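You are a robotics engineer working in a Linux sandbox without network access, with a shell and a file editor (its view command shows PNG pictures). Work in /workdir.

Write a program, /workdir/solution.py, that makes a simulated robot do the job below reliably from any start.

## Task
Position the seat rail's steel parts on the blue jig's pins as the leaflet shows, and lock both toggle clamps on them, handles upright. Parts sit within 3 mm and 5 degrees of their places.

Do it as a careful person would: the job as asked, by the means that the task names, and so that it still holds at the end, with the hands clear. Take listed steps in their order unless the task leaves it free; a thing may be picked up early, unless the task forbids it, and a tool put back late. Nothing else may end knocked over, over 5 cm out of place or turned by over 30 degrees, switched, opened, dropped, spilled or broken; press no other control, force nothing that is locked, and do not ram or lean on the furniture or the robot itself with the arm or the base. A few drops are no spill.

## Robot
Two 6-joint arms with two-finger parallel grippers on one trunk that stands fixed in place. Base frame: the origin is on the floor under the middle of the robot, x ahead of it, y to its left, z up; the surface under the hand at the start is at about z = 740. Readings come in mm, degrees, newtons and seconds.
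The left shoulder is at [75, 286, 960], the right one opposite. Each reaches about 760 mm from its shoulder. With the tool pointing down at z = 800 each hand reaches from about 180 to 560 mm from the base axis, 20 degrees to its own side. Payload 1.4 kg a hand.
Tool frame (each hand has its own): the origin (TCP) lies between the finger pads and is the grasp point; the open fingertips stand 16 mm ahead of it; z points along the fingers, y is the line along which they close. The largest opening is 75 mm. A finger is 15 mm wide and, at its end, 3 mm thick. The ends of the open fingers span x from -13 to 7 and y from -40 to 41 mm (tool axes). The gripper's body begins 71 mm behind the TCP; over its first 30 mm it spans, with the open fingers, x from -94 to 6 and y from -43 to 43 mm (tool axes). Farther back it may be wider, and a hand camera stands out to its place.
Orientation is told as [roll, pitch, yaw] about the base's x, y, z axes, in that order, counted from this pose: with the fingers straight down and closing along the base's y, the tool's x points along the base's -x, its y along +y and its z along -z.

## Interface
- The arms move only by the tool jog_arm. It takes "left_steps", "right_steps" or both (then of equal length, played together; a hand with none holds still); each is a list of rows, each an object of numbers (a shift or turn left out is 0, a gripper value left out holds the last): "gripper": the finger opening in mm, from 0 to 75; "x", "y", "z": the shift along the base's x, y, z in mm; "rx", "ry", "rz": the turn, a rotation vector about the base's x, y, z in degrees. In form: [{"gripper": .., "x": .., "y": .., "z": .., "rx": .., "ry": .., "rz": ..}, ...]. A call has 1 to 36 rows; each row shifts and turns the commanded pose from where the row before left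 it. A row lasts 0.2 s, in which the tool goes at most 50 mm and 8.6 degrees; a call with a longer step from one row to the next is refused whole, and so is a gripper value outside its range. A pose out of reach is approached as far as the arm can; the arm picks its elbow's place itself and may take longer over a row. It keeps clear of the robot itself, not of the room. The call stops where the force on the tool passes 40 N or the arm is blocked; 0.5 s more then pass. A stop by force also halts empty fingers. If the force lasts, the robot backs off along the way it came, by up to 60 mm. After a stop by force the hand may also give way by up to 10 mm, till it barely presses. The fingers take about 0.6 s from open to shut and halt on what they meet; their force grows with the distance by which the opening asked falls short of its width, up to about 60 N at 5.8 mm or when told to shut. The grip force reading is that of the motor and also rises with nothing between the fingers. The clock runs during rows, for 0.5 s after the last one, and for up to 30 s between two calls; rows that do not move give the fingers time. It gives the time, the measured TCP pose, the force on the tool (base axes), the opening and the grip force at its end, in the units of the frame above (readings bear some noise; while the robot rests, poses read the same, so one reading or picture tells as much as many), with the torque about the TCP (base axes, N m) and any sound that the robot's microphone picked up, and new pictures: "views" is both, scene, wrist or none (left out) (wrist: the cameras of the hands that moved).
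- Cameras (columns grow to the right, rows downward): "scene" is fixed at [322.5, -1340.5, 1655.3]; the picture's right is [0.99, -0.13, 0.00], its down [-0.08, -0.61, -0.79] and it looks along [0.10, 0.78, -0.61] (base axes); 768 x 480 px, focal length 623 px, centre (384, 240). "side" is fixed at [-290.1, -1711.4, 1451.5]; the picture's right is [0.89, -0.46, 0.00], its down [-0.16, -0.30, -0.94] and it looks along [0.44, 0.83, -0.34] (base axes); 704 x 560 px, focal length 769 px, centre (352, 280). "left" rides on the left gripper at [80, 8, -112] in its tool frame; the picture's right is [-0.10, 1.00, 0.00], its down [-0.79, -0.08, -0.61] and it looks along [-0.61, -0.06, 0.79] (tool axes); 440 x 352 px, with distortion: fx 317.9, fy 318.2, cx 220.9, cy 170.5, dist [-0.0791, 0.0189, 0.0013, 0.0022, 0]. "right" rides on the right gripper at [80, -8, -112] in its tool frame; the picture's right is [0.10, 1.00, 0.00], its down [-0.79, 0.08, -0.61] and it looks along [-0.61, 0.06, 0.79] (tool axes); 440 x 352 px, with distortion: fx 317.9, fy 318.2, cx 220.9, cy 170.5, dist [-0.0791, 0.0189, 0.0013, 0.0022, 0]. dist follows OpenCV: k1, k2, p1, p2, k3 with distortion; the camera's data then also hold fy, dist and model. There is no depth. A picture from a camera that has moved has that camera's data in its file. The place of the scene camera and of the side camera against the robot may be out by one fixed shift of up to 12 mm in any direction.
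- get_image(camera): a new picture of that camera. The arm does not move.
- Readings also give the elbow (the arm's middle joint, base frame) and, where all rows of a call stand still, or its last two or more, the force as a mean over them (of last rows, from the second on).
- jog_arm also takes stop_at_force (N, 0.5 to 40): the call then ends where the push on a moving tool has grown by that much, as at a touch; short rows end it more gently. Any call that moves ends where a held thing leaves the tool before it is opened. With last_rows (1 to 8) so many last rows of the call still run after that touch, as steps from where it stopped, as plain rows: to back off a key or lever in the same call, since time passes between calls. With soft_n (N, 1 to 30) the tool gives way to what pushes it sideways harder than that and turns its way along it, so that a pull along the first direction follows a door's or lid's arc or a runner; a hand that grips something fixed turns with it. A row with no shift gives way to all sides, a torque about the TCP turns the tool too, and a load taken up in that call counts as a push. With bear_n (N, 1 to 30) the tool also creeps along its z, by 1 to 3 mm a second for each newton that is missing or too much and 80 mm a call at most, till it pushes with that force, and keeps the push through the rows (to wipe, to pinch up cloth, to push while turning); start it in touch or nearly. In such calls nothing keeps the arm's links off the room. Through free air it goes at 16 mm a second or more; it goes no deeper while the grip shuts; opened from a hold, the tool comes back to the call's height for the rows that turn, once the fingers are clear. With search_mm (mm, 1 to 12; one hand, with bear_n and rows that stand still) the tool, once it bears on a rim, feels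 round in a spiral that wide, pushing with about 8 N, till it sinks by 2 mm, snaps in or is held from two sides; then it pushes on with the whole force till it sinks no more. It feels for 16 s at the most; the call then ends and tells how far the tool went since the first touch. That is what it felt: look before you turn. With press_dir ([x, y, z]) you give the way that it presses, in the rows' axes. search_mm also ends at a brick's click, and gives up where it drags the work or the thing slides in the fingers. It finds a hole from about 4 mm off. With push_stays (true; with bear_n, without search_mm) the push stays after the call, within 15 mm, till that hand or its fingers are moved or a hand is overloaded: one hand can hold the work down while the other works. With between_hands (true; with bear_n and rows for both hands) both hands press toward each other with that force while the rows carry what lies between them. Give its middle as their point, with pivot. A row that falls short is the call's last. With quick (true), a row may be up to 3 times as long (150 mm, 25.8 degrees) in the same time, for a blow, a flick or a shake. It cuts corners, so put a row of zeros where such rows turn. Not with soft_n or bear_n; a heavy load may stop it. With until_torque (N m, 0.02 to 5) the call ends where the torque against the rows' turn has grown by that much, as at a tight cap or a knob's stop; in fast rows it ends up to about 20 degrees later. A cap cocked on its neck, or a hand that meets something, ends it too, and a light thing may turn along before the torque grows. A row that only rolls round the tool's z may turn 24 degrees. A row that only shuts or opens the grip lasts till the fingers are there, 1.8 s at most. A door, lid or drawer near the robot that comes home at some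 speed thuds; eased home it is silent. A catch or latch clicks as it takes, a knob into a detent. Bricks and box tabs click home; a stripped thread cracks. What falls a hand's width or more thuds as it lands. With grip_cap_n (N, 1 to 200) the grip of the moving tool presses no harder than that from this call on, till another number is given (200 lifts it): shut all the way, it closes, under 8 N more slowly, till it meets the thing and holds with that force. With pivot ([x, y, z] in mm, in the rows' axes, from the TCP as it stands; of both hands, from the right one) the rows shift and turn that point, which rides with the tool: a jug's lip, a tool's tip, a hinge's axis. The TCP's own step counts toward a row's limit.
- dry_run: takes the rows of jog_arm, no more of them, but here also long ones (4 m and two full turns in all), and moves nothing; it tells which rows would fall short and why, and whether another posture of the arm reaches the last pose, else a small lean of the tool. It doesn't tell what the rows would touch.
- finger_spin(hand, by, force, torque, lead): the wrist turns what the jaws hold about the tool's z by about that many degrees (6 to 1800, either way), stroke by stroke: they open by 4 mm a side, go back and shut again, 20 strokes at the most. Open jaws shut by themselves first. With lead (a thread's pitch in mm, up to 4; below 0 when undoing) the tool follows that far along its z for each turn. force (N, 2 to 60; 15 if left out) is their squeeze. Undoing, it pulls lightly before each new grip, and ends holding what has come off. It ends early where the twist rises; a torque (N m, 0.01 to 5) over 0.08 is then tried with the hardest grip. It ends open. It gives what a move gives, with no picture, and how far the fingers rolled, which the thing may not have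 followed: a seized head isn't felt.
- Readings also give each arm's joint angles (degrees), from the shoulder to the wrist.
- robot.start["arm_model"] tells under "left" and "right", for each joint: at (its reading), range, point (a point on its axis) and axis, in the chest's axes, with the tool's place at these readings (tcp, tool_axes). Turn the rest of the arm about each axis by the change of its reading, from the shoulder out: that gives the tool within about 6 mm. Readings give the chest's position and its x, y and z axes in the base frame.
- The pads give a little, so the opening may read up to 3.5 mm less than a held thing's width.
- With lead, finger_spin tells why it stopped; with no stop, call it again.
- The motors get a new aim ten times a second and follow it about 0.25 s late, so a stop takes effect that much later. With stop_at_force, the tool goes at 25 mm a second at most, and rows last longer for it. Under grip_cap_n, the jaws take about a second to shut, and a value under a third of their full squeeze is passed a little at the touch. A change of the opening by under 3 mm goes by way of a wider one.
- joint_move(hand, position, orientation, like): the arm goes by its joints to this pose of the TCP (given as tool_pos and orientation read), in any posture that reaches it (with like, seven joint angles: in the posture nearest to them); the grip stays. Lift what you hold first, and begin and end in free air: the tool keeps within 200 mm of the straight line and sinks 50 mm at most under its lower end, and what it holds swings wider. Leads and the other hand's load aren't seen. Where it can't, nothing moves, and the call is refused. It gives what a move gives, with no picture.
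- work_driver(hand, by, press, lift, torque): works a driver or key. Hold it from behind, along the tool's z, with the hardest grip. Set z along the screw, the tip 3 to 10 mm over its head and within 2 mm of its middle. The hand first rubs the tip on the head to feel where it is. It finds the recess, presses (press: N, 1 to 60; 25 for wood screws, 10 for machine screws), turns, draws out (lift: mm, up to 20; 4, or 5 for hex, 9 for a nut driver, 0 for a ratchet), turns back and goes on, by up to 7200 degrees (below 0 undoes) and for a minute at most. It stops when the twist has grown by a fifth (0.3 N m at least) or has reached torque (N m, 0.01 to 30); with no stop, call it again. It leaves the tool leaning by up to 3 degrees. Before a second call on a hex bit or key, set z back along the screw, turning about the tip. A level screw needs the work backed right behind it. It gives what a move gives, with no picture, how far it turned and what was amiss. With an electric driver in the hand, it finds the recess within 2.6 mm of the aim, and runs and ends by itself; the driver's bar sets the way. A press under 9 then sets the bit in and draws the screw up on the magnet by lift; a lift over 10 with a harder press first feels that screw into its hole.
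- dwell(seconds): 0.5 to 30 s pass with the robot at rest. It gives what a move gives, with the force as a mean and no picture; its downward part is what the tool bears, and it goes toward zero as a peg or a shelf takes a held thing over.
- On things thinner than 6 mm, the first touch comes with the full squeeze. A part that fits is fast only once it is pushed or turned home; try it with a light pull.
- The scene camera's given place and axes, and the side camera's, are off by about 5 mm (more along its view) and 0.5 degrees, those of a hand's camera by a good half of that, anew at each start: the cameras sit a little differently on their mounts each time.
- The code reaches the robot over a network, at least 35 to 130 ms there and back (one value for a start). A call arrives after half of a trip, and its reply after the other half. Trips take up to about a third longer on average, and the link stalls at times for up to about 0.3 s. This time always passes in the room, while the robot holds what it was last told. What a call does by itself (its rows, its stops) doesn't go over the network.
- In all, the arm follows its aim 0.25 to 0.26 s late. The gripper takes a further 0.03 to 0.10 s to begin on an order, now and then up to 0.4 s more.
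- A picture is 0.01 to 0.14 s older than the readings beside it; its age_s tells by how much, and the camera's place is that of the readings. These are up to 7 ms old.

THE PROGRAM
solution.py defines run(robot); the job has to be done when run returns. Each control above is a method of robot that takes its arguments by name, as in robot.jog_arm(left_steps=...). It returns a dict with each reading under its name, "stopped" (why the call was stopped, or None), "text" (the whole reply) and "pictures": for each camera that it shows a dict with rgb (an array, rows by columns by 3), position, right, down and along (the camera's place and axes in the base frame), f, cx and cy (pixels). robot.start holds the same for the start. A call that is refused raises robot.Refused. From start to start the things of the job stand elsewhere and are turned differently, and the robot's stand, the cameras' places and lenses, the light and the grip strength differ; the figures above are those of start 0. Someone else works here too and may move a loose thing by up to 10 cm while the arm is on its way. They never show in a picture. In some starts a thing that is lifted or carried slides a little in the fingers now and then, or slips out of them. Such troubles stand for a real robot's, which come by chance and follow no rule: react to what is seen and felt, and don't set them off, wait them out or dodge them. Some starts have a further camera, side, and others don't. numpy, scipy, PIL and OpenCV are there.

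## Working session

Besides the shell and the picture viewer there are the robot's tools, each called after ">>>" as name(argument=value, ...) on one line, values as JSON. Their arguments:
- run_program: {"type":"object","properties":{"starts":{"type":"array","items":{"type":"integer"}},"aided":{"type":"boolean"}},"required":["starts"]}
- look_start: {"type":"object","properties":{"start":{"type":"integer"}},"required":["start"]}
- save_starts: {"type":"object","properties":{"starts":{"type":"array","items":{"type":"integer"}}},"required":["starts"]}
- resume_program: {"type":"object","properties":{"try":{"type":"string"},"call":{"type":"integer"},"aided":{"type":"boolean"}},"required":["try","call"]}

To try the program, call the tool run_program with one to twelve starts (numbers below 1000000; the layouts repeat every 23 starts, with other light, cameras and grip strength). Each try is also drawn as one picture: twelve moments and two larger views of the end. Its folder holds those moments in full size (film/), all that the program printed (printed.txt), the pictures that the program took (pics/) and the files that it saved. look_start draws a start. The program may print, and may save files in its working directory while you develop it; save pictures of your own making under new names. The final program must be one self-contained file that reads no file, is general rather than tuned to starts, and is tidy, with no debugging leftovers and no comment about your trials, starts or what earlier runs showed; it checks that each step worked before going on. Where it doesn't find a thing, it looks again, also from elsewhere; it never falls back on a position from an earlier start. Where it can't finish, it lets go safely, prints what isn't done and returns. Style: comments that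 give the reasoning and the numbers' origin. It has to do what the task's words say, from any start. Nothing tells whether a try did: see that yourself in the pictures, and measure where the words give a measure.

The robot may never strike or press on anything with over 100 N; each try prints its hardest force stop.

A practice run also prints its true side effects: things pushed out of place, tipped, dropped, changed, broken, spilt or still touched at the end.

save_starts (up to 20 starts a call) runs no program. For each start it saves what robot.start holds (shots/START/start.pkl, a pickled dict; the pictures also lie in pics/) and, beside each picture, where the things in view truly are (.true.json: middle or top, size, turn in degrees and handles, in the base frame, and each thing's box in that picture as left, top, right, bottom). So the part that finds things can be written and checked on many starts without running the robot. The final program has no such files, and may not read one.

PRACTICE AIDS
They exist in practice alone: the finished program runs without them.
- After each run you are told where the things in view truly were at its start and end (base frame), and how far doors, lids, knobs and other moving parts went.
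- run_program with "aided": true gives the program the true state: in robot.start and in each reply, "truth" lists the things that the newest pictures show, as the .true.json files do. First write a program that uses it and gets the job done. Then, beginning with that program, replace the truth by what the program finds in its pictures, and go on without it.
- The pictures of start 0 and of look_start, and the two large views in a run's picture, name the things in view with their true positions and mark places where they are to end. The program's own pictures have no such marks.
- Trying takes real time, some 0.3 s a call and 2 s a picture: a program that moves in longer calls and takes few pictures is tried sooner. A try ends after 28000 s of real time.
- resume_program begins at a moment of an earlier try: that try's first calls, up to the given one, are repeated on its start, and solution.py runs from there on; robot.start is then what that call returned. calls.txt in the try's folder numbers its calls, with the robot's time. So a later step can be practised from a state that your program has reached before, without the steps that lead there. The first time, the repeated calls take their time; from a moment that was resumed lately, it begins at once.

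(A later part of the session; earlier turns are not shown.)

```bash
cd /workdir; cat src/p2*.py src/p3*.py
```

```text
# ---------------------------------------------------------------------------- shapes

SHEET = 1.6  # thickness of the steel


def box(x0, x1, y0, y1, z0, z1):
    return np.array(list(itertools.product((x0, x1), (y0, y1), (z0, z1))), float)


def lathe(y, profile, sides=12):
    """An upright round body on the y axis, from (radius, height) pairs."""
    a = np.arange(sides) * 2 * np.pi / sides
    return np.vstack([np.c_[r * np.cos(a), y + r * np.sin(a), np.full(sides, z)] for r, z in profile])


def slab(half_x, outline):
    """A body that is a (y, z) outline drawn out along x."""
    return np.array([[x, y, z] for x in (-half_x, half_x) for y, z in outline], float)


def ear(y0, y1, half_x, z0, z1, cut):
    """An upright plate across the rail, with its top corners cut off."""
    outline = ((half_x, z0), (half_x, z1 - cut), (half_x - cut, z1))
    return np.array([[s * x, y, z] for y in (y0, y1) for s in (-1, 1) for x, z in outline], float)


def hat(y0, y1, web, foot, brim=None):
    """A sheet folded along y: a level web, two sloping walls and, with a brim, two flanges.

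    web and foot are (outer half width, height of the underside) at the two ends of a wall.
    """
    (x0, z0), (x1, z1) = web, foot
    ends = ((x0, z0 + SHEET), (x1, z1)) if z1 > z0 else ((x0, z0), (x1, z1 + (SHEET if brim else 0)))
    wall = np.array([[x - d, y, z] for x, z in ends for d in (0, SHEET) for y in (y0, y1)])
    flange = [box(x1 - SHEET, brim, y0, y1, z1, z1 + SHEET)] if brim else []
    return [box(-x0, x0, y0, y1, z0, z0 + SHEET)] + both_sides([wall] + flange)


def rim(centre, radius, normal=(0, 0, 1)):
    """The outline of a hole, in a face that looks along z or y."""
    a = np.arange(17) * np.pi / 8
    second = np.cross(normal, (1, 0, 0))
    return centre + radius * (np.outer(np.cos(a), (1, 0, 0)) + np.outer(np.sin(a), second)), np.array(normal, float)


def both_ends(solids):
    return solids + [V * (1, -1, 1) for V in solids]


def both_sides(solids):
    return solids + [V * (-1, 1, 1) for V in solids]


class Body:
    """A union of convex solids, each given by its corners."""

    def __init__(self, solids):
        self.solids = solids
        self.hulls = [ConvexHull(V) for V in solids]
        faces = [h.equations[np.unique(h.equations.round(4), axis=0, return_index=True)[1]] for h in self.hulls]
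        self.planes = np.vstack(faces).astype(np.float32)
        self.starts = np.cumsum([0] + [len(f) for f in faces[:-1]])
        corners = np.vstack(solids)
        self.low, self.high = corners.min(0), corners.max(0)
        self.middle, self.radius = (self.low + self.high) / 2, np.linalg.norm(self.high - self.low) / 2

    def distance(self, points):
        """At most the distance of each point from the body; below 0 inside it."""
        heights = self.planes[:, :3] @ points.T.astype(np.float32) + self.planes[:, 3:]
        return np.min([h.max(0) for h in np.split(heights, self.starts[1:])], axis=0)

    def hides(self, eye, points):
        """Whether the body lies between the eye and each point."""
        rays = points - eye
        length = np.linalg.norm(rays, axis=1, keepdims=True)
        rate = (rays / length).astype(np.float32) @ self.planes[:, :3].T
        rate[np.abs(rate) < 1e-7] = 1e-7
        t = -(self.planes[:, :3] @ eye + self.planes[:, 3] + 0.05).astype(np.float32) / rate
        enter = np.maximum.reduceat(np.where(rate < 0, t, 0), self.starts, axis=1)
        leave = np.minimum.reduceat(np.where(rate > 0, t, 1e6), self.starts, axis=1)
        return ((enter < leave) & (enter < length - 0.6)).any(1)

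    def skin(self, step):
        """Points on the surface, about one step apart."""
        points = list(self.solids)
        for V, hull in zip(self.solids, self.hulls):
            for corners in V[hull.simplices]:
                n = int(np.linalg.norm(corners - np.roll(corners, 1, 0), axis=1).max() / step * 2) + 1
                weights = [(i, j, n - i - j) for i in range(n + 1) for j in range(n + 1 - i)]
                points.append(np.array(weights) @ corners / n)
        points = np.vstack(points)
        return points[np.unique(np.rint(points / step), axis=0, return_index=True)[1]]


class Wire:
    """Sample points along the edges that a body shows in a picture."""

    ROUND, SHARP, DRAWN = range(3)  # seen only as an outline; a fold; a hole or a mark

    def __init__(self, body, curves, step):
        edges = [(a, b, n, n, self.DRAWN) for V, n in curves for a, b in zip(V, V[1:])]
        for V, hull in zip(body.solids, body.hulls):
            normals = hull.equations[:, :3]
            for face, (corners, neighbours) in enumerate(zip(V[hull.simplices], hull.neighbors)):
                for k, other in enumerate(neighbours):
                    flatness = normals[face] @ normals[other]
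                    if other > face and flatness < 0.999:
                        edges.append((corners[k - 1], corners[k - 2], normals[face], normals[other],
                                      self.ROUND if flatness > 0.8 else self.SHARP))
        a, b, n1, n2, sort = map(np.array, zip(*edges))
        length = np.linalg.norm(b - a, axis=1)
        count = np.ceil(length / step).astype(int)
        k = np.repeat(np.arange(len(a)), count)
        along = np.concatenate([(np.arange(c) + 0.5) / c for c in count])
        points, ways = a[k] + along[:, None] * (b - a)[k], unit(b - a)[k]
        # Where two solids join flush, half or all of a small circle round the edge is metal.
        metal = sum(body.distance(points + 0.2 * (math.cos(t) * n1[k] + math.sin(t) * np.cross(ways, n1[k]))) < 0
                    for t in (np.arange(8) + 0.5) * np.pi / 4)
        real = (sort[k] != self.SHARP) | ((metal != 4) & (metal < 7))
        self.points, self.ways, self.n1, self.n2, self.sort, self.span = (
            v[real] for v in (points, ways, n1[k], n2[k], sort[k], (length / count)[k]))
        # A hole's outline is seen halfway through the sheet; whether it shows is tested on the face.
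        self.probes = self.points + self.n1 * (self.sort == self.DRAWN)[:, None] * SHEET / 2


class Kind:
    """What is known of one sort of thing, in its own frame: y along the rail, z up from the table.

    colour: which colour map marks it. symmetry: the turn that leaves it looking the same.
    holes: the lower mouths of the holes that have to meet the pins.
    pinches: where the fingertips can hold it, as (spot, turn of the closing axis from y, width, skew).
    The jaws may come askew by up to skew degrees and lean by half that; closing, they square the part to themselves.
    """

    def __init__(self, name, solids, curves=(), colour="steel", symmetry=360, holes=(), pinches=(), step=2.0, marks=None, fringe=None):
        self.name, self.colour, self.pinches = name, colour, pinches
        self.turns = [pose(rz(angle)) for angle in range(0, 360, symmetry)]
        self.holes = np.array(holes, float)
        self.body = Body(solids)
        self.wire = Wire(self.body, curves, step)
        self.skin = self.body.skin(3 * step)
        volumes = [hull.volume for hull in self.body.hulls]
        self.weight = 7.7e-5 * sum(volumes)  # newtons, of steel
        self.centre = np.average([V.mean(0) for V in solids], axis=0, weights=volumes)
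        # How far off (mm and degrees) it may be when it has only been noticed on the table, or nudged.
        # A long thing looks much the same when shifted along itself.
        size = (self.body.high - self.body.low)[:2]
        self.spread = np.r_[np.minimum(4 + size ** 2 / 2000, 30), 0.3, 0.1, 0.1, 1 + 270 / self.body.radius]
        # For the search: spots that show its colour, and spots of bare table round it.
        self.marks = RANDOM.permutation(self.skin if marks is None else marks)[:60]
        (x0, y0, _), (x1, y1, _) = self.body.low - 2 - 2 * step, self.body.high + 2 + 2 * step
        corners = np.array([(x0, y0, 0), (x1, y0, 0), (x1, y1, 0), (x0, y1, 0)])
        self.fringe = np.vstack(np.linspace(corners, np.roll(corners, 1, 0), 10, endpoint=False)) if fringe is None else fringe


def through(x, y, z, radius):
    """A hole in an upright sheet whose middle is at y."""
    return [rim((x, y, z), radius, (0, s, 0)) for s in (-1, 1)]


# All sizes below were measured by fitting these wire models to close pictures.
BLOCK_TOP, LONG_TIP, SHORT_TIP = 34.0, 90.0, 58.0
CHANNEL_DEPTH, PANEL_DEPTH, SKIRT = 24.2, 13.8, 11.2  # from underside to underside

JIG = Kind(
    "jig",
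    [box(-61, 61, -204, 204, 0, 12.1)]
    + both_ends([box(-22.7, 22.7, y - 9, y + 9, 12.1, BLOCK_TOP) for y in (22, 67, 108)]
                + [box(-23.4, 23.4, 143.5, 193, 12.1, 73.5)])
    + [lathe(y, [(8.05, 12.1), (8.05, 29.2)]) for y in (-90, -45, 0, 45, 90)]
    + [lathe(y, [(r, 29.2), (r, 78), (1.5, LONG_TIP)]) for y, r in ((-90, 5), (0, 4), (90, 5))]
    + [lathe(y, [(5, 29.2), (5, 47.5), (1.5, SHORT_TIP)]) for y in (-45, 45)],
    [(np.array([[x, y, 12.3] for x, y in ((-58.4, -65.4), (-58.4, 65.4), (-44, 65.4), (-44, -65.4), (-58.4, -65.4))]),
      np.array([0, 0, 1.0]))]  # the label
    + [rim((x, y, 13.2), 6.8) for x in (-47.7, 47.7) for y in (-191.2, 191.2)],  # the bolts
    colour="blue", step=4.0, marks=[(x, y, 12) for x in (-54, -36, 36, 54) for y in range(-196, 197, 28)])

CHANNEL = Kind(
    "channel", hat(-120, 120, (26.45, 0), (28.9, CHANNEL_DEPTH), 42.1),
    [rim((0, y, SHEET / 2), r) for y, r in ((-90, 4.9), (-45, 6.75), (0, 6.75), (45, 6.75), (90, 4.9))],
    symmetry=180, holes=[(0, -90, 0), (0, 90, 0)], step=3.0,
    # Too wide for the jaws: they spread against the inner walls instead (a width below 0).
    pinches=[((0, y, 9), 90, -43, 8) for y in (0, 22)])

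PANEL = Kind(
    "panel", hat(-120, 120, (21.8, PANEL_DEPTH), (24.55, 0), 42),
    [rim((0, y, PANEL_DEPTH + SHEET / 2), r) for y, r in ((-90, 4.4), (-45, 11.3), (0, 4.9), (45, 11.3), (90, 4.4))],
    symmetry=180, holes=[(0, y, PANEL_DEPTH) for y in (-90, 90)], step=3.0,
    pinches=[((0, y, 4.5), 90, 47, 8) for y in (0, 15)])

BULKHEAD = Kind(
    "bulkhead",
    [box(-24.3, 24.3, -15.9, 18.8, 0, SHEET), ear(18.8, 20.4, 24.3, 0, 22.4, 5.9)],
    [rim((0, 0, SHEET / 2), 5.4)] + through(0, 19.6, 12.8, 4.9),
    colour="dark", holes=[(0, 0, 0)], pinches=[((x, 19.6, 8), 0, SHEET, 45) for x in (-4, 0, 4)])

NUT = Kind(
    "nut", [lathe(0, [(10.9, 0), (10.9, 9.6)], sides=6)], [rim((0, 0, 9.6), 4.85)],
    symmetry=60, holes=[(0, 0, 0)], pinches=[((0, 0, 2.5), 0, 19, 25)], step=1.5)

SEAT = Kind(
    "seat bracket", hat(-20, 29.5, (23.6, SKIRT), (26.1, 0)) + [ear(-21.6, -20, 16.7, 10.6, 39.2, 5.9)],
    [rim((0, 0, SKIRT + SHEET / 2), 4.6)] + through(0, -20.8, 29, 5.2),
    holes=[(0, 0, SKIRT)], pinches=[((0, -20.8, 19), 0, SHEET, 45), ((0, 2, 3), 90, 51, 15)])

BELT = Kind(
    "belt bracket", hat(-14.9, 14.9, (23.5, SKIRT), (25.8, 0)) + both_ends([ear(14.9, 16.5, 12.5, 10.6, 34.8, 5.8)]),
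    [rim((0, 0, SKIRT + SHEET / 2), 3.7)] + through(0, -15.7, 24.8, 4.4) + through(0, 15.7, 24.8, 4.4),
    colour="yellow", symmetry=180, holes=[(0, 0, SKIRT)],
    pinches=[((0, 0, 15), 0, 33, 20), ((0, 0, 3), 90, 50, 15), ((0, 15.7, 22), 0, SHEET, 45)])


def on_board(spots):
    """Points of the leaflet from (across, up its face); it leans back by 29.6 degrees from its foot line."""
    return np.array([(0.494 * up, across, 0.869 * up) for across, up in spots])


LEAFLET = Kind(
    "leaflet", [np.vstack([on_board(itertools.product((-213, 213), (0, 305))) + (d, 0, 0) for d in (0, 1.5)])],
    [(on_board([(-10, 19.5), (-193.4, 19.5), (-193.4, 74.3), (-10, 74.3), (-10, 19.5)]), np.array([-0.869, 0, 0.494]))],  # its dark plan view
    colour="white", step=7.0, marks=on_board(itertools.product(range(-200, 201, 50), (8, 100, 190, 295))),
    fringe=np.vstack([on_board(itertools.product((-230, 230), range(0, 200, 25))), [(-18, y, 0) for y in range(-210, 211, 30)]]))

# The leaflet's order, and each part's places as (pin, height, turn, the pin's tip): bulkheads
# with their walls outward, seat brackets with their lugs toward the middle.
PANEL_Z = BLOCK_TOP + CHANNEL_DEPTH + SHEET
BRACKET_Z = PANEL_Z + PANEL_DEPTH + SHEET - SKIRT
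STEPS = [
    (CHANNEL, [(0, BLOCK_TOP, 0, LONG_TIP)]),
    (BULKHEAD, [(45, BLOCK_TOP + SHEET, 0, SHORT_TIP), (-45, BLOCK_TOP + SHEET, 180, SHORT_TIP)]),
    (NUT, [(45, BLOCK_TOP + 2 * SHEET, 0, SHORT_TIP), (-45, BLOCK_TOP + 2 * SHEET, 0, SHORT_TIP)]),
    (PANEL, [(0, PANEL_Z, 0, LONG_TIP)]),
    (SEAT, [(90, BRACKET_Z, 0, LONG_TIP), (-90, BRACKET_Z, 180, LONG_TIP)]),
    (BELT, [(0, BRACKET_Z, 0, LONG_TIP)]),
]

# A toggle clamp's moving parts when locked, about its axle: grip, lever, arm, spindle and pad.
CLAMP = Kind(
    "clamp", [lathe(0, [(7.5, 53), (8.6, 96), (5, 98.5)]), box(-6.3, 6.3, -7, 7, 9, 53), box(-6.5, 6.5, -64.5, -14, -4.5, 4.5),
              lathe(-55, [(2.4, -22), (2.4, 15)]), lathe(-55, [(8.5, -30), (8.5, -22)])], step=2.5)
CLAMP_FOOT = Body([slab(12, [(-17, -35), (26, -35), (-9, 9), (15, 9)])])
CLAMP_AXLES = [pose(rz(turn)) @ shift(0, 165, 108) for turn in (0, 180)]
CLAMP_OPEN = 88.0  # from upright, outward
HANDLE, HANDLE_AT = 17.0, 80.0  # the grip's thickness, and its middle from the axle
PINCH = np.array([-3.0, 0.0, 6.0])  # the spot between the pads that holds it

# The robot's own shelf under its shoulders.
SHELF = Body([box(-80, 160, -455, 455, 825, 895)])

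# The gripper in the tool frame. A finger is a wedge: (z, back, front, thickness) from the tip up.
FINGER_LEVELS = [(16.2, -7.7, 6.7, 2.4), (-10, -32, 6, 7.5), (-48, -72, 5, 25), (-60, -88, 4.6, 26.5)]
FINGER = [np.array([[x, y, z] for z, back, front, thick in pair for x in (back, front) for y in (0, thick)])
          for pair in zip(FINGER_LEVELS, FINGER_LEVELS[1:])]
FINGERTIP, HALF_TIP = np.array([-0.5, 0.0, 16.2]), 7.2
PALM = Body([box(-94, 6, -43, 43, -84, -60), box(-94, -70, -18, 18, -114, -84)])


def balls(points, radius):
    return np.c_[points, np.broadcast_to(radius, len(points))]


def carry_balls(T, cloud):
    return balls(carry(T, cloud[:, :3]), cloud[:, 3])


# For the clearance tests the hand is a cloud of balls (x, y, z, radius). The farther from the
# fingertips, the less exact is the model, and the more room the balls add to it.
FINGER_BALLS = np.vstack([balls(Body([V]).skin(step), room) for V, step, room in zip(FINGER, (5, 9, 20), (0, 1.5, 4))])
BODY_BALLS = np.vstack([balls(PALM.skin(15), 5), balls(np.linspace((-44, 0, -110), (-44, 0, -185), 4), 37),  # palm and motors
                        balls(np.linspace((0, 0, -122), (65, 0, -122), 6), 14), balls([(87, -8, -122), (87, 8, -122)], 23)])  # the camera on its stalk
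ROUGH_BALLS = np.array([(-35, 0, -50, 90), (-44, 0, -160, 55), (20, 0, -122, 30), (80, 0, -122, 40)])  # a hand that is kept well away from


def camera_mount(hand):
    """The hand camera in the tool frame, from the robot's data sheet."""
    s = SIDE[hand]
    U, _, Vt = np.linalg.svd(np.c_[[0.1 * s, 1, 0], [-0.79, 0.08 * s, -0.61], [-0.61, 0.06 * s, 0.79]])
    return pose(U @ Vt, (80, -8 * s, -112))


MOUNT = {hand: camera_mount(hand) for hand in HANDS}


def finger_pair(points, gap):
    """Points or balls of one finger, for both at this opening."""
    across = np.arange(points.shape[1]) == 1
    out = points + across * gap / 2
    return [out, np.where(across, -out, out)]


def clearance(body, T, cloud):
    """How near a cloud of balls comes to a body at T."""
    return (body.distance(carry(inv(T), cloud[:, :3])) - cloud[:, 3]).min(initial=math.inf)


@functools.lru_cache(maxsize=64)
def hand_balls(gap):
    return np.vstack(finger_pair(FINGER_BALLS, gap) + [BODY_BALLS])


def link_balls(hand, q):
    """Six balls each for the arm's column, upper arm and forearm, and one for the wrist's motor."""
    shoulder, elbow, end, wrist = arm_points(hand, q)
    links = (((60, -300 * SIDE[hand], 895), shoulder, 48), (shoulder, elbow, 40), (elbow, end, 42))
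    motor = wrist + rz(SIDE[hand] * q[0]) @ ry(q[1] + q[2] + q[3]) @ (-60, 0, 0)
    return np.vstack([balls(np.linspace(a, b, 6), r) for a, b, r in links] + [np.append(motor, 45)])
```

```bash
cd /workdir; cat src/p6*.py src/p7*.py
```

```text
# ---------------------------------------------------------------------------- motion

class Setback(Exception):
    """A step didn't work out; it may when tried again."""


class Slip(Setback):
    """The robot felt a part leave its fingers."""


class Arm:
    """Drives one arm by its joints, in the angles that its motors read."""

    # A moving joint trails its command by this much, and joints 2 to 5 by more with the weight
    # that their gears bear (measured by going to and fro in many postures).
    FRICTION, GEARING = np.array([0.38, 0.43, 0.43, 0.6, 0.63, 0.73]), np.array([0.85, 0.5, 0.25, 0])
    # Fading swings, from well over the friction to well under it. The elbow swings against its
    # neighbours, which keeps the tool within some 2 mm sideways.
    SWINGS = np.outer((np.linspace(1.35, 0.5, 8) * (-1) ** np.arange(8)).repeat(2), (1, 1, -1, 1, 1, 1))
    STIFFNESS = np.array([80, 80, 80, 10, 10, 10])  # N m per radian, from how far the joints yield to a part's weight

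    def __init__(self, robot, hand):
        self.robot, self.hand = robot, hand
        self.q = read_joints(robot.start, hand)
        self.aim = self.q.copy()  # the command, which the rows add to
        self.gap = robot.start[hand + "_finger_gap"]
        self.sag = np.zeros(6)
        self.load = None  # the weight in the fingers, and its centre in the tool frame
        self.on_move = lambda hand, q: None

    def friction(self, q):
        return self.FRICTION + np.pad(self.GEARING * np.abs(levers(q)), 1)

    def bias(self, q):
        """What a command needs on top of q to hold the arm there, with its load."""
        if self.load is None:
            return self.sag
        weight, centre = self.load
        heights = np.array([carry(forward(self.hand, q + step), centre)[2] for step in np.eye(7, 6) * np.degrees(0.01)])
        torques = weight * (heights[:6] - heights[6]) / 0.01 / 1000
        return self.sag + np.degrees(torques / self.STIFFNESS)

    def play(self, aims, gap=None):
        """Send joint commands as rows, cut to the longest step that a row may take."""
        path = [self.aim]
        for aim in aims:
            step = untwist(inv(forward(self.hand, path[-1])) @ forward(self.hand, aim))
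            pieces = int(max(np.linalg.norm(step[:3]) / 46, np.linalg.norm(step[3:]) / 8)) + 1
            path.extend(np.linspace(path[-1], aim, pieces + 1)[1:])
        for first in range(0, len(path) - 1, 36):
            piece, rows = path[first:first + 37], []
            for A, B in itertools.pairwise(forward(self.hand, q) for q in piece):
                values = np.r_[B[:3, 3] - A[:3, 3], untwist(B @ inv(A))[3:]]
                rows.append(dict(zip(("x", "y", "z", "rx", "ry", "rz"), map(float, values))))
            if gap is not None:
                rows[0]["gripper"] = float(gap)
            try:
                reply = self.robot.jog_arm(**{self.hand + "_steps": rows})
            except self.robot.Refused as refusal:
                raise Setback(str(refusal)) from refusal
            self.q, self.gap = read_joints(reply, self.hand), reply[self.hand + "_finger_gap"]
            self.on_move(self.hand, self.q)
            # After a stop, or a pose out of reach, the robot drops the rest of its command.
            cut_short = reply["stopped"] or "out of reach" in reply["text"]
            self.aim = self.q.copy() if cut_short else piece[-1]
            if reply["stopped"]:
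                raise (Slip if "left the tool" in reply["stopped"] else Setback)(reply["stopped"])
            if cut_short:
                break

    def glide(self, path, speed=1.0, gap=None):
        """Go through joint waypoints, easing in and out of each leg and leading each joint by its friction."""
        aims, q = [], self.q
        for goal in path:
            poses = [forward(self.hand, q + (goal - q) * i / 4) for i in range(5)]
            steps = np.array([untwist(inv(A) @ B) for A, B in zip(poses, poses[1:])])
            # Full speed is 36 mm or 6.5 degrees a row; faster, the soft arm swings past its goal.
            length = 4 * max(np.linalg.norm(steps[:, :3], axis=1).max() / 36, np.linalg.norm(steps[:, 3:], axis=1).max() / 6.5) / speed
            count = math.ceil(length + min(3.0, 2.5 * math.sqrt(length)))
            pace = np.minimum(np.minimum(np.arange(count), np.arange(count)[::-1]) + 1, 4)
            way = np.clip((goal - q) / 0.3, -1, 1)
            leg = [at + self.bias(at) + way * self.friction(at) for at in q + np.outer(np.cumsum(pace) / pace.sum(), goal - q)]
            if aims and len(aims) + len(leg) > 32:
                self.play(aims, gap)
                aims = []
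            aims, q = aims + leg, goal
        self.play(aims + [aims[-1], aims[-1], q + self.bias(q)], gap)

    def nudge(self, goal, shake=False):
        """A small move. The command goes past the goal by the friction and returns to it, so no force is left.

        That is good to about 2 mm. Shaking works the friction out of the joints and is three times as exact."""
        bias, friction = self.bias(goal), self.friction(goal)
        aims = self.q + np.outer((0.5, 1, 1), goal - self.q) + np.clip((goal - self.q) / 0.3, -1, 1) * friction
        swings = goal + self.SWINGS * friction if shake else []
        self.play(np.array([*aims, *swings, goal]) + bias)

    def home_in(self, goal):
        """In free air, what is still amiss after shaking is the arm's sag in this posture."""
        self.nudge(goal, shake=True)
        self.sag += 0.6 * np.clip(goal - self.q, -1, 1)

    def grip(self, gap):
        """Move the fingers with the arm slack, leaving any load to what it rests on."""
        self.load = None
        self.play([self.q + self.sag] * 3, gap)


# ------------------------------------------------------------------------------ room

class Place:
    """Where a part is to go: on the jig, with its pins' tips standing that far through it, or on the table."""

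    def __init__(self, T, jig=None, through=0.0):
        self.pose, self.jig, self.through = T, jig, through


class Room:
    """The things of the job: finds them, keeps track of them and tells how near an arm comes to them."""

    # The table in front of the robot's shelf, as far as the arms could reach.
    CELLS = np.array([(x, y, TABLE_Z) for x in range(170, 840, 20) for y in range(-760, 761, 20)])
    ZONE = Body([box(160, 850, -770, 770, TABLE_Z, TABLE_Z + 40)])
    NEAR = 500.0  # a hand's camera tells the small parts apart up to this distance
    SLID = np.array([4, 1.5, 4, 4, 8, 4])  # how far a part may slide in the fingers between two looks

    def __init__(self, robot, arms):
        self.robot, self.arms = robot, arms
        self.belief = Belief({hand: arm.q for hand, arm in arms.items()})
        self.jig, self.leaflet, self.clamps = Thing(JIG), Thing(LEAFLET), [Thing(CLAMP), Thing(CLAMP)]
        self.parts = [Thing(kind) for kind, places in STEPS for _ in places]
        self.unseen = np.ones(len(self.CELLS))  # how likely each cell is to hold a missing thing
        self.ground = np.zeros((2, 2))  # a rectangle that is sure to be table, as two corners in the jig's frame
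        self.places = {kind: [Place(pose(rz(turn), (0, y, z)), self.jig, tip - z - kind.holes[0, 2]) for y, z, turn, tip in spots]
                       for kind, spots in STEPS}
        self.loaded = {}  # each part that has been seen to sit on the jig, and its place
        self.jig_views = dict.fromkeys(HANDS, 0)
        self.lenses = {hand: View(hand, robot.start["pictures"][hand]) for hand in HANDS}  # for planning views
        for view in self.lenses.values():
            self.mask_hand(view)

    def place(self, thing):
        return self.belief.place(thing)

    def angle(self, clamp, axle):
        """How far a clamp's handle is from upright."""
        up = (inv(self.place(self.jig) @ axle) @ self.place(clamp))[:3, 2]
        return math.degrees(math.atan2(up[1], up[2]))

    def missing(self):
        return [thing for thing in [self.jig, self.leaflet] + self.parts if not thing.known]

    def held(self, hand):
        return next((part for part in self.parts if part.known and part.parent == hand), None)

    def lose(self, thing):
        """A thing isn't where it was. It was moved by 100 mm at most, or fell not much farther."""
        distance = np.linalg.norm(self.CELLS[:, :2] - self.place(thing)[:2, 3], axis=1)
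        self.unseen = (self.unseen if self.missing() else 0) + 0.02 + np.exp(-0.5 * (distance / 90) ** 2)
        thing.known, thing.parent, thing.sightings, thing.tried = False, None, 0, []

    def vacant(self, kind):
        return [place for place in self.places[kind] if place not in self.loaded.values()]

    def loose(self):
        return [part for part in self.parts if part.known and part.parent is None]

    def note_ground(self):
        """The jig is bolted square to the table, so the table spans at least the things on it."""
        for thing in [self.jig, self.leaflet] + self.loose():
            points = np.vstack([self.ground, carry(inv(self.place(self.jig)) @ self.place(thing), thing.kind.skin)[:, :2]])
            self.ground = np.array([points.min(0), points.max(0)])

    def solids(self, skip=()):
        """Each known obstacle's body and pose."""
        things = [self.jig, self.leaflet] + self.clamps + self.parts
        feet = [(CLAMP_FOOT, self.place(self.jig) @ axle) for axle in CLAMP_AXLES if self.jig.known]
        return [(thing.kind.body, self.place(thing)) for thing in things if thing.known and thing not in skip] + feet

    def arm_cloud(self, hand):
        return np.vstack([carry_balls(self.belief.tool(hand), hand_balls(self.arms[hand].gap)), link_balls(hand, self.arms[hand].q)])

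    def look(self, camera, doubts={}):
        """Take a picture and learn from it all that it shows. doubts: how far some things may be off."""
        picture = self.robot.get_image(camera=camera)["pictures"][camera]
        if camera not in self.belief.mounts:
            self.belief.add_camera(camera, picture)
        view = View(camera, picture)
        self.mask_robot(view)
        # The jig comes first: it tells the most about where the camera is.
        things = [self.jig] + self.parts + self.clamps + [self.leaflet]
        for thing in things:
            thing.fit = None
            if thing.known:
                self.track(view, thing, doubts.get(thing))
        if self.missing():
            self.search(view)
        if camera in HANDS and self.jig.fit:
            self.jig_views[camera] += self.jig.fit.share > 0.3
        return view

    def mask_hand(self, view):
        hand, belief, gap = view.camera, self.belief, self.arms[view.camera].gap
        if gap > 60 and not self.held(hand):  # the open fingers tell how the camera sits on the hand
            fit = belief.sight(view, hand, Fingers(hand, gap))
            if fit and fit.quality > 0.5:
                belief.learn(hand, hand, fit)
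        rack = box(-30, 8, -gap / 2 - 27, 33 - gap / 2, -70, -58) * (1, SIDE[hand], 1)
        gripper = Body([V for solid in FINGER for V in finger_pair(solid, gap)] + [rack, box(-94, 3, -60, 60, -101, -66)])
        view.mask |= view.outline(gripper, inv(belief.camera(hand)) @ belief.tool(hand), 3)
        view.mask[300:] = 1  # the gripper's body

    def mask_robot(self, view):
        camera, belief = view.camera, self.belief
        if camera in HANDS:
            self.mask_hand(view)
        C = inv(belief.camera(camera))
        view.mask |= view.outline(SHELF, C, 4)
        for hand in HANDS:
            cloud = link_balls(hand, belief.q[hand])[:12] if hand == camera else self.arm_cloud(hand)
            view.cover(carry_balls(C, cloud))
        view.edge_maps = {}

    def blockers(self, camera, thing):
        """The other bodies that may stand between a camera and a thing, in the camera's frame."""
        C = inv(self.belief.camera(camera))
        aim, found = carry(C @ self.place(thing), thing.kind.body.middle), []
        for body, T in self.solids(skip=[thing]):
            middle = carry(C @ T, body.middle)
            nearest = aim * np.clip(middle @ aim / (aim @ aim), 0, 1)
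            if np.linalg.norm(middle - nearest) < body.radius + thing.kind.body.radius:
                found.append((body, C @ T))
        return found

    def screened(self, hand, thing):
        """Whether other things, such as a clamp's handle, hide most of a thing from a hand's camera."""
        T = inv(self.belief.camera(hand)) @ self.place(thing)
        return thing.known and Trace(self.lenses[hand], thing.kind, T, self.blockers(hand, thing)).share < 0.5

    def track(self, view, thing, doubt):
        """Fit a known thing. A loose one that should be in plain view and isn't is lost."""
        belief, kind = self.belief, thing.kind
        points = carry(inv(belief.camera(view.camera)) @ self.place(thing), kind.skin)
        shown, distance = view.shows(points).mean(), np.linalg.norm(points.mean(0))
        if shown == 0 or (kind.body.radius * view.focal[0] / distance < 7):  # too small to be fitted
            return
        blockers = self.blockers(view.camera, thing)
        fit = belief.sight(view, thing, kind, blockers)
        loose = thing in self.parts and thing.parent is None
        if doubt is None and (loose or thing.parent == view.camera):
            doubt = kind.spread if loose else self.SLID
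        if doubt is not None:
            other = belief.sight(view, thing, kind, blockers, doubt)
            # The freer fit has to be clearly better, and not just by bringing more of the wire into view.
            if other and other.good and not (fit and fit.good and (other.score < 1.1 * fit.score + 2 or other.quality < 1.08 * fit.quality)):
                fit = other
        plain = bool(fit) and fit.share > 0.6 and distance < self.NEAR
        if fit and fit.good:
            belief.learn(view.camera, thing, fit)
            thing.fit, thing.sightings = fit, thing.sightings + plain
        elif loose and plain:
            self.lose(thing)

    def search(self, view):
        """Look for the missing things in what is left of a picture."""
        belief, camera = self.belief, view.camera
        cells = carry(inv(belief.camera(camera)), self.CELLS)
        if view.shows(cells).sum() < 20:
            return
        colours = view.colours(view.project(cells[view.shows(cells)]))
        # Big things first, so that their holes and corners aren't taken for small ones.
        for kinds in ([JIG], [LEAFLET], [CHANNEL, PANEL], [SEAT, BELT, BULKHEAD], [NUT]):
            if kinds[0].body.radius < 100 and not (camera in HANDS and self.jig.known):
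                break  # the room's camera is too far off to tell the small parts apart
            missing = {thing.kind: thing for thing in self.missing() if thing.kind in kinds}
            hidden = self.hidden(view) if missing else None
            finds = [find for thing in missing.values() for find in self.candidates(view, thing, colours, hidden)]
            taken = []
            for _, kind, T in sorted(finds, key=lambda find: -find[0]):
                thing = next((thing for thing in self.missing() if thing.kind is kind), None)
                if thing and all(kind.body.distance(carry(inv(T), spots)).min() > 0 for spots in taken):
                    belief.put(thing, T, kind.spread)
                    self.track(view, thing, None)
                    thing.known = thing.fit is not None
                taken.append(carry(T, kind.skin))
            if kinds == [JIG] and missing and self.jig.known:
                for clamp, axle in zip(self.clamps, CLAMP_AXLES):
                    belief.put(clamp, axle @ pose(rx(-CLAMP_OPEN)), [0.3, 0.3, 0.3, 2, 0.2, 0.2], parent=self.jig)
        self.rule_out(view, colours)

    def rule_out(self, view, colours):
        """Bare table holds no missing thing. A small spot on it that is too far off to be told is worth a visit."""
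        cells, hidden = carry(inv(self.belief.camera(view.camera)), self.CELLS), self.hidden(view)
        pixels, distance, shown = view.project(cells), np.linalg.norm(cells, axis=1), view.shows(cells)
        _, blobs, stats, _ = cv2.connectedComponentsWithStats(((colours["bare"] < 0.5) & ~hidden).astype(np.uint8))
        size = np.sqrt(stats[blobs, cv2.CC_STAT_AREA]) * (blobs > 0) * np.median(distance[shown]) / view.focal[0]
        spot, patch = (view.sample(cv2.dilate(area.astype(np.uint8), np.ones((11, 11), np.uint8)), pixels) > 0
                       for area in ((size > 10) & (size < 80), size >= 80))
        self.unseen *= np.select([~shown, spot & (distance > self.NEAR), spot | patch, view.sample(hidden, pixels)], [1, 8, 0.3, 0.7], 0.1)
        self.unseen = self.unseen.clip(1e-4, 30)

    def hidden(self, view):
        """The pixels that the robot and the known things take up."""
        C = inv(self.belief.camera(view.camera))
        return view.mask + sum(view.outline(body, C @ T, 2) for body, T in self.solids()) > 0

    def candidates(self, view, thing, colours, hidden):
        """Places in a picture where both the edges and the colours are those of a thing: (score, kind, pose)."""
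        belief, camera, kind = self.belief, view.camera, thing.kind
        C = belief.camera(camera)
        zone = view.outline(self.ZONE, inv(C), 0) if kind is not LEAFLET else 1
        marked, bare = np.where(hidden, 0.3, colours[kind.colour] * zone), np.where(hidden, 0.6, colours["bare"])
        finds = []
        for T in propose(view, C, kind, marked, bare):
            if (kind.body.radius < 100 and apart(T, C) > 1.1 * self.NEAR) or (kind is LEAFLET and T[:2, 0] @ T[:2, 3] < 0):
                continue  # too far to be told apart, or a leaflet that faces away from the robot
            belief.put(thing, T, kind.spread)
            fit = belief.sight(view, thing, kind, self.blockers(camera, thing))
            if fit and fit.good and kind is JIG:  # only its label tells its two ends apart
                belief.put(thing, C @ fit.pose @ pose(rz(180)), kind.spread)
                fit = max(fit, belief.sight(view, thing, kind) or fit, key=lambda fit: fit.score)
            thing.known = False
            if fit and fit.quality > 0.55 and fit.share > (0.7 if thing in self.parts else 0.4):
                inside, around = (view.project(carry(fit.pose, spots)) for spots in (kind.marks, kind.fringe))
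                if view.sample(marked, inside).mean() * view.sample(bare, around).mean() > 0.25:
                    found = C @ fit.pose
                    finds.append((fit.score * fit.quality, kind, lying(*found[:2, 3], math.degrees(math.atan2(found[1, 0], found[0, 0])))))
        return finds
```

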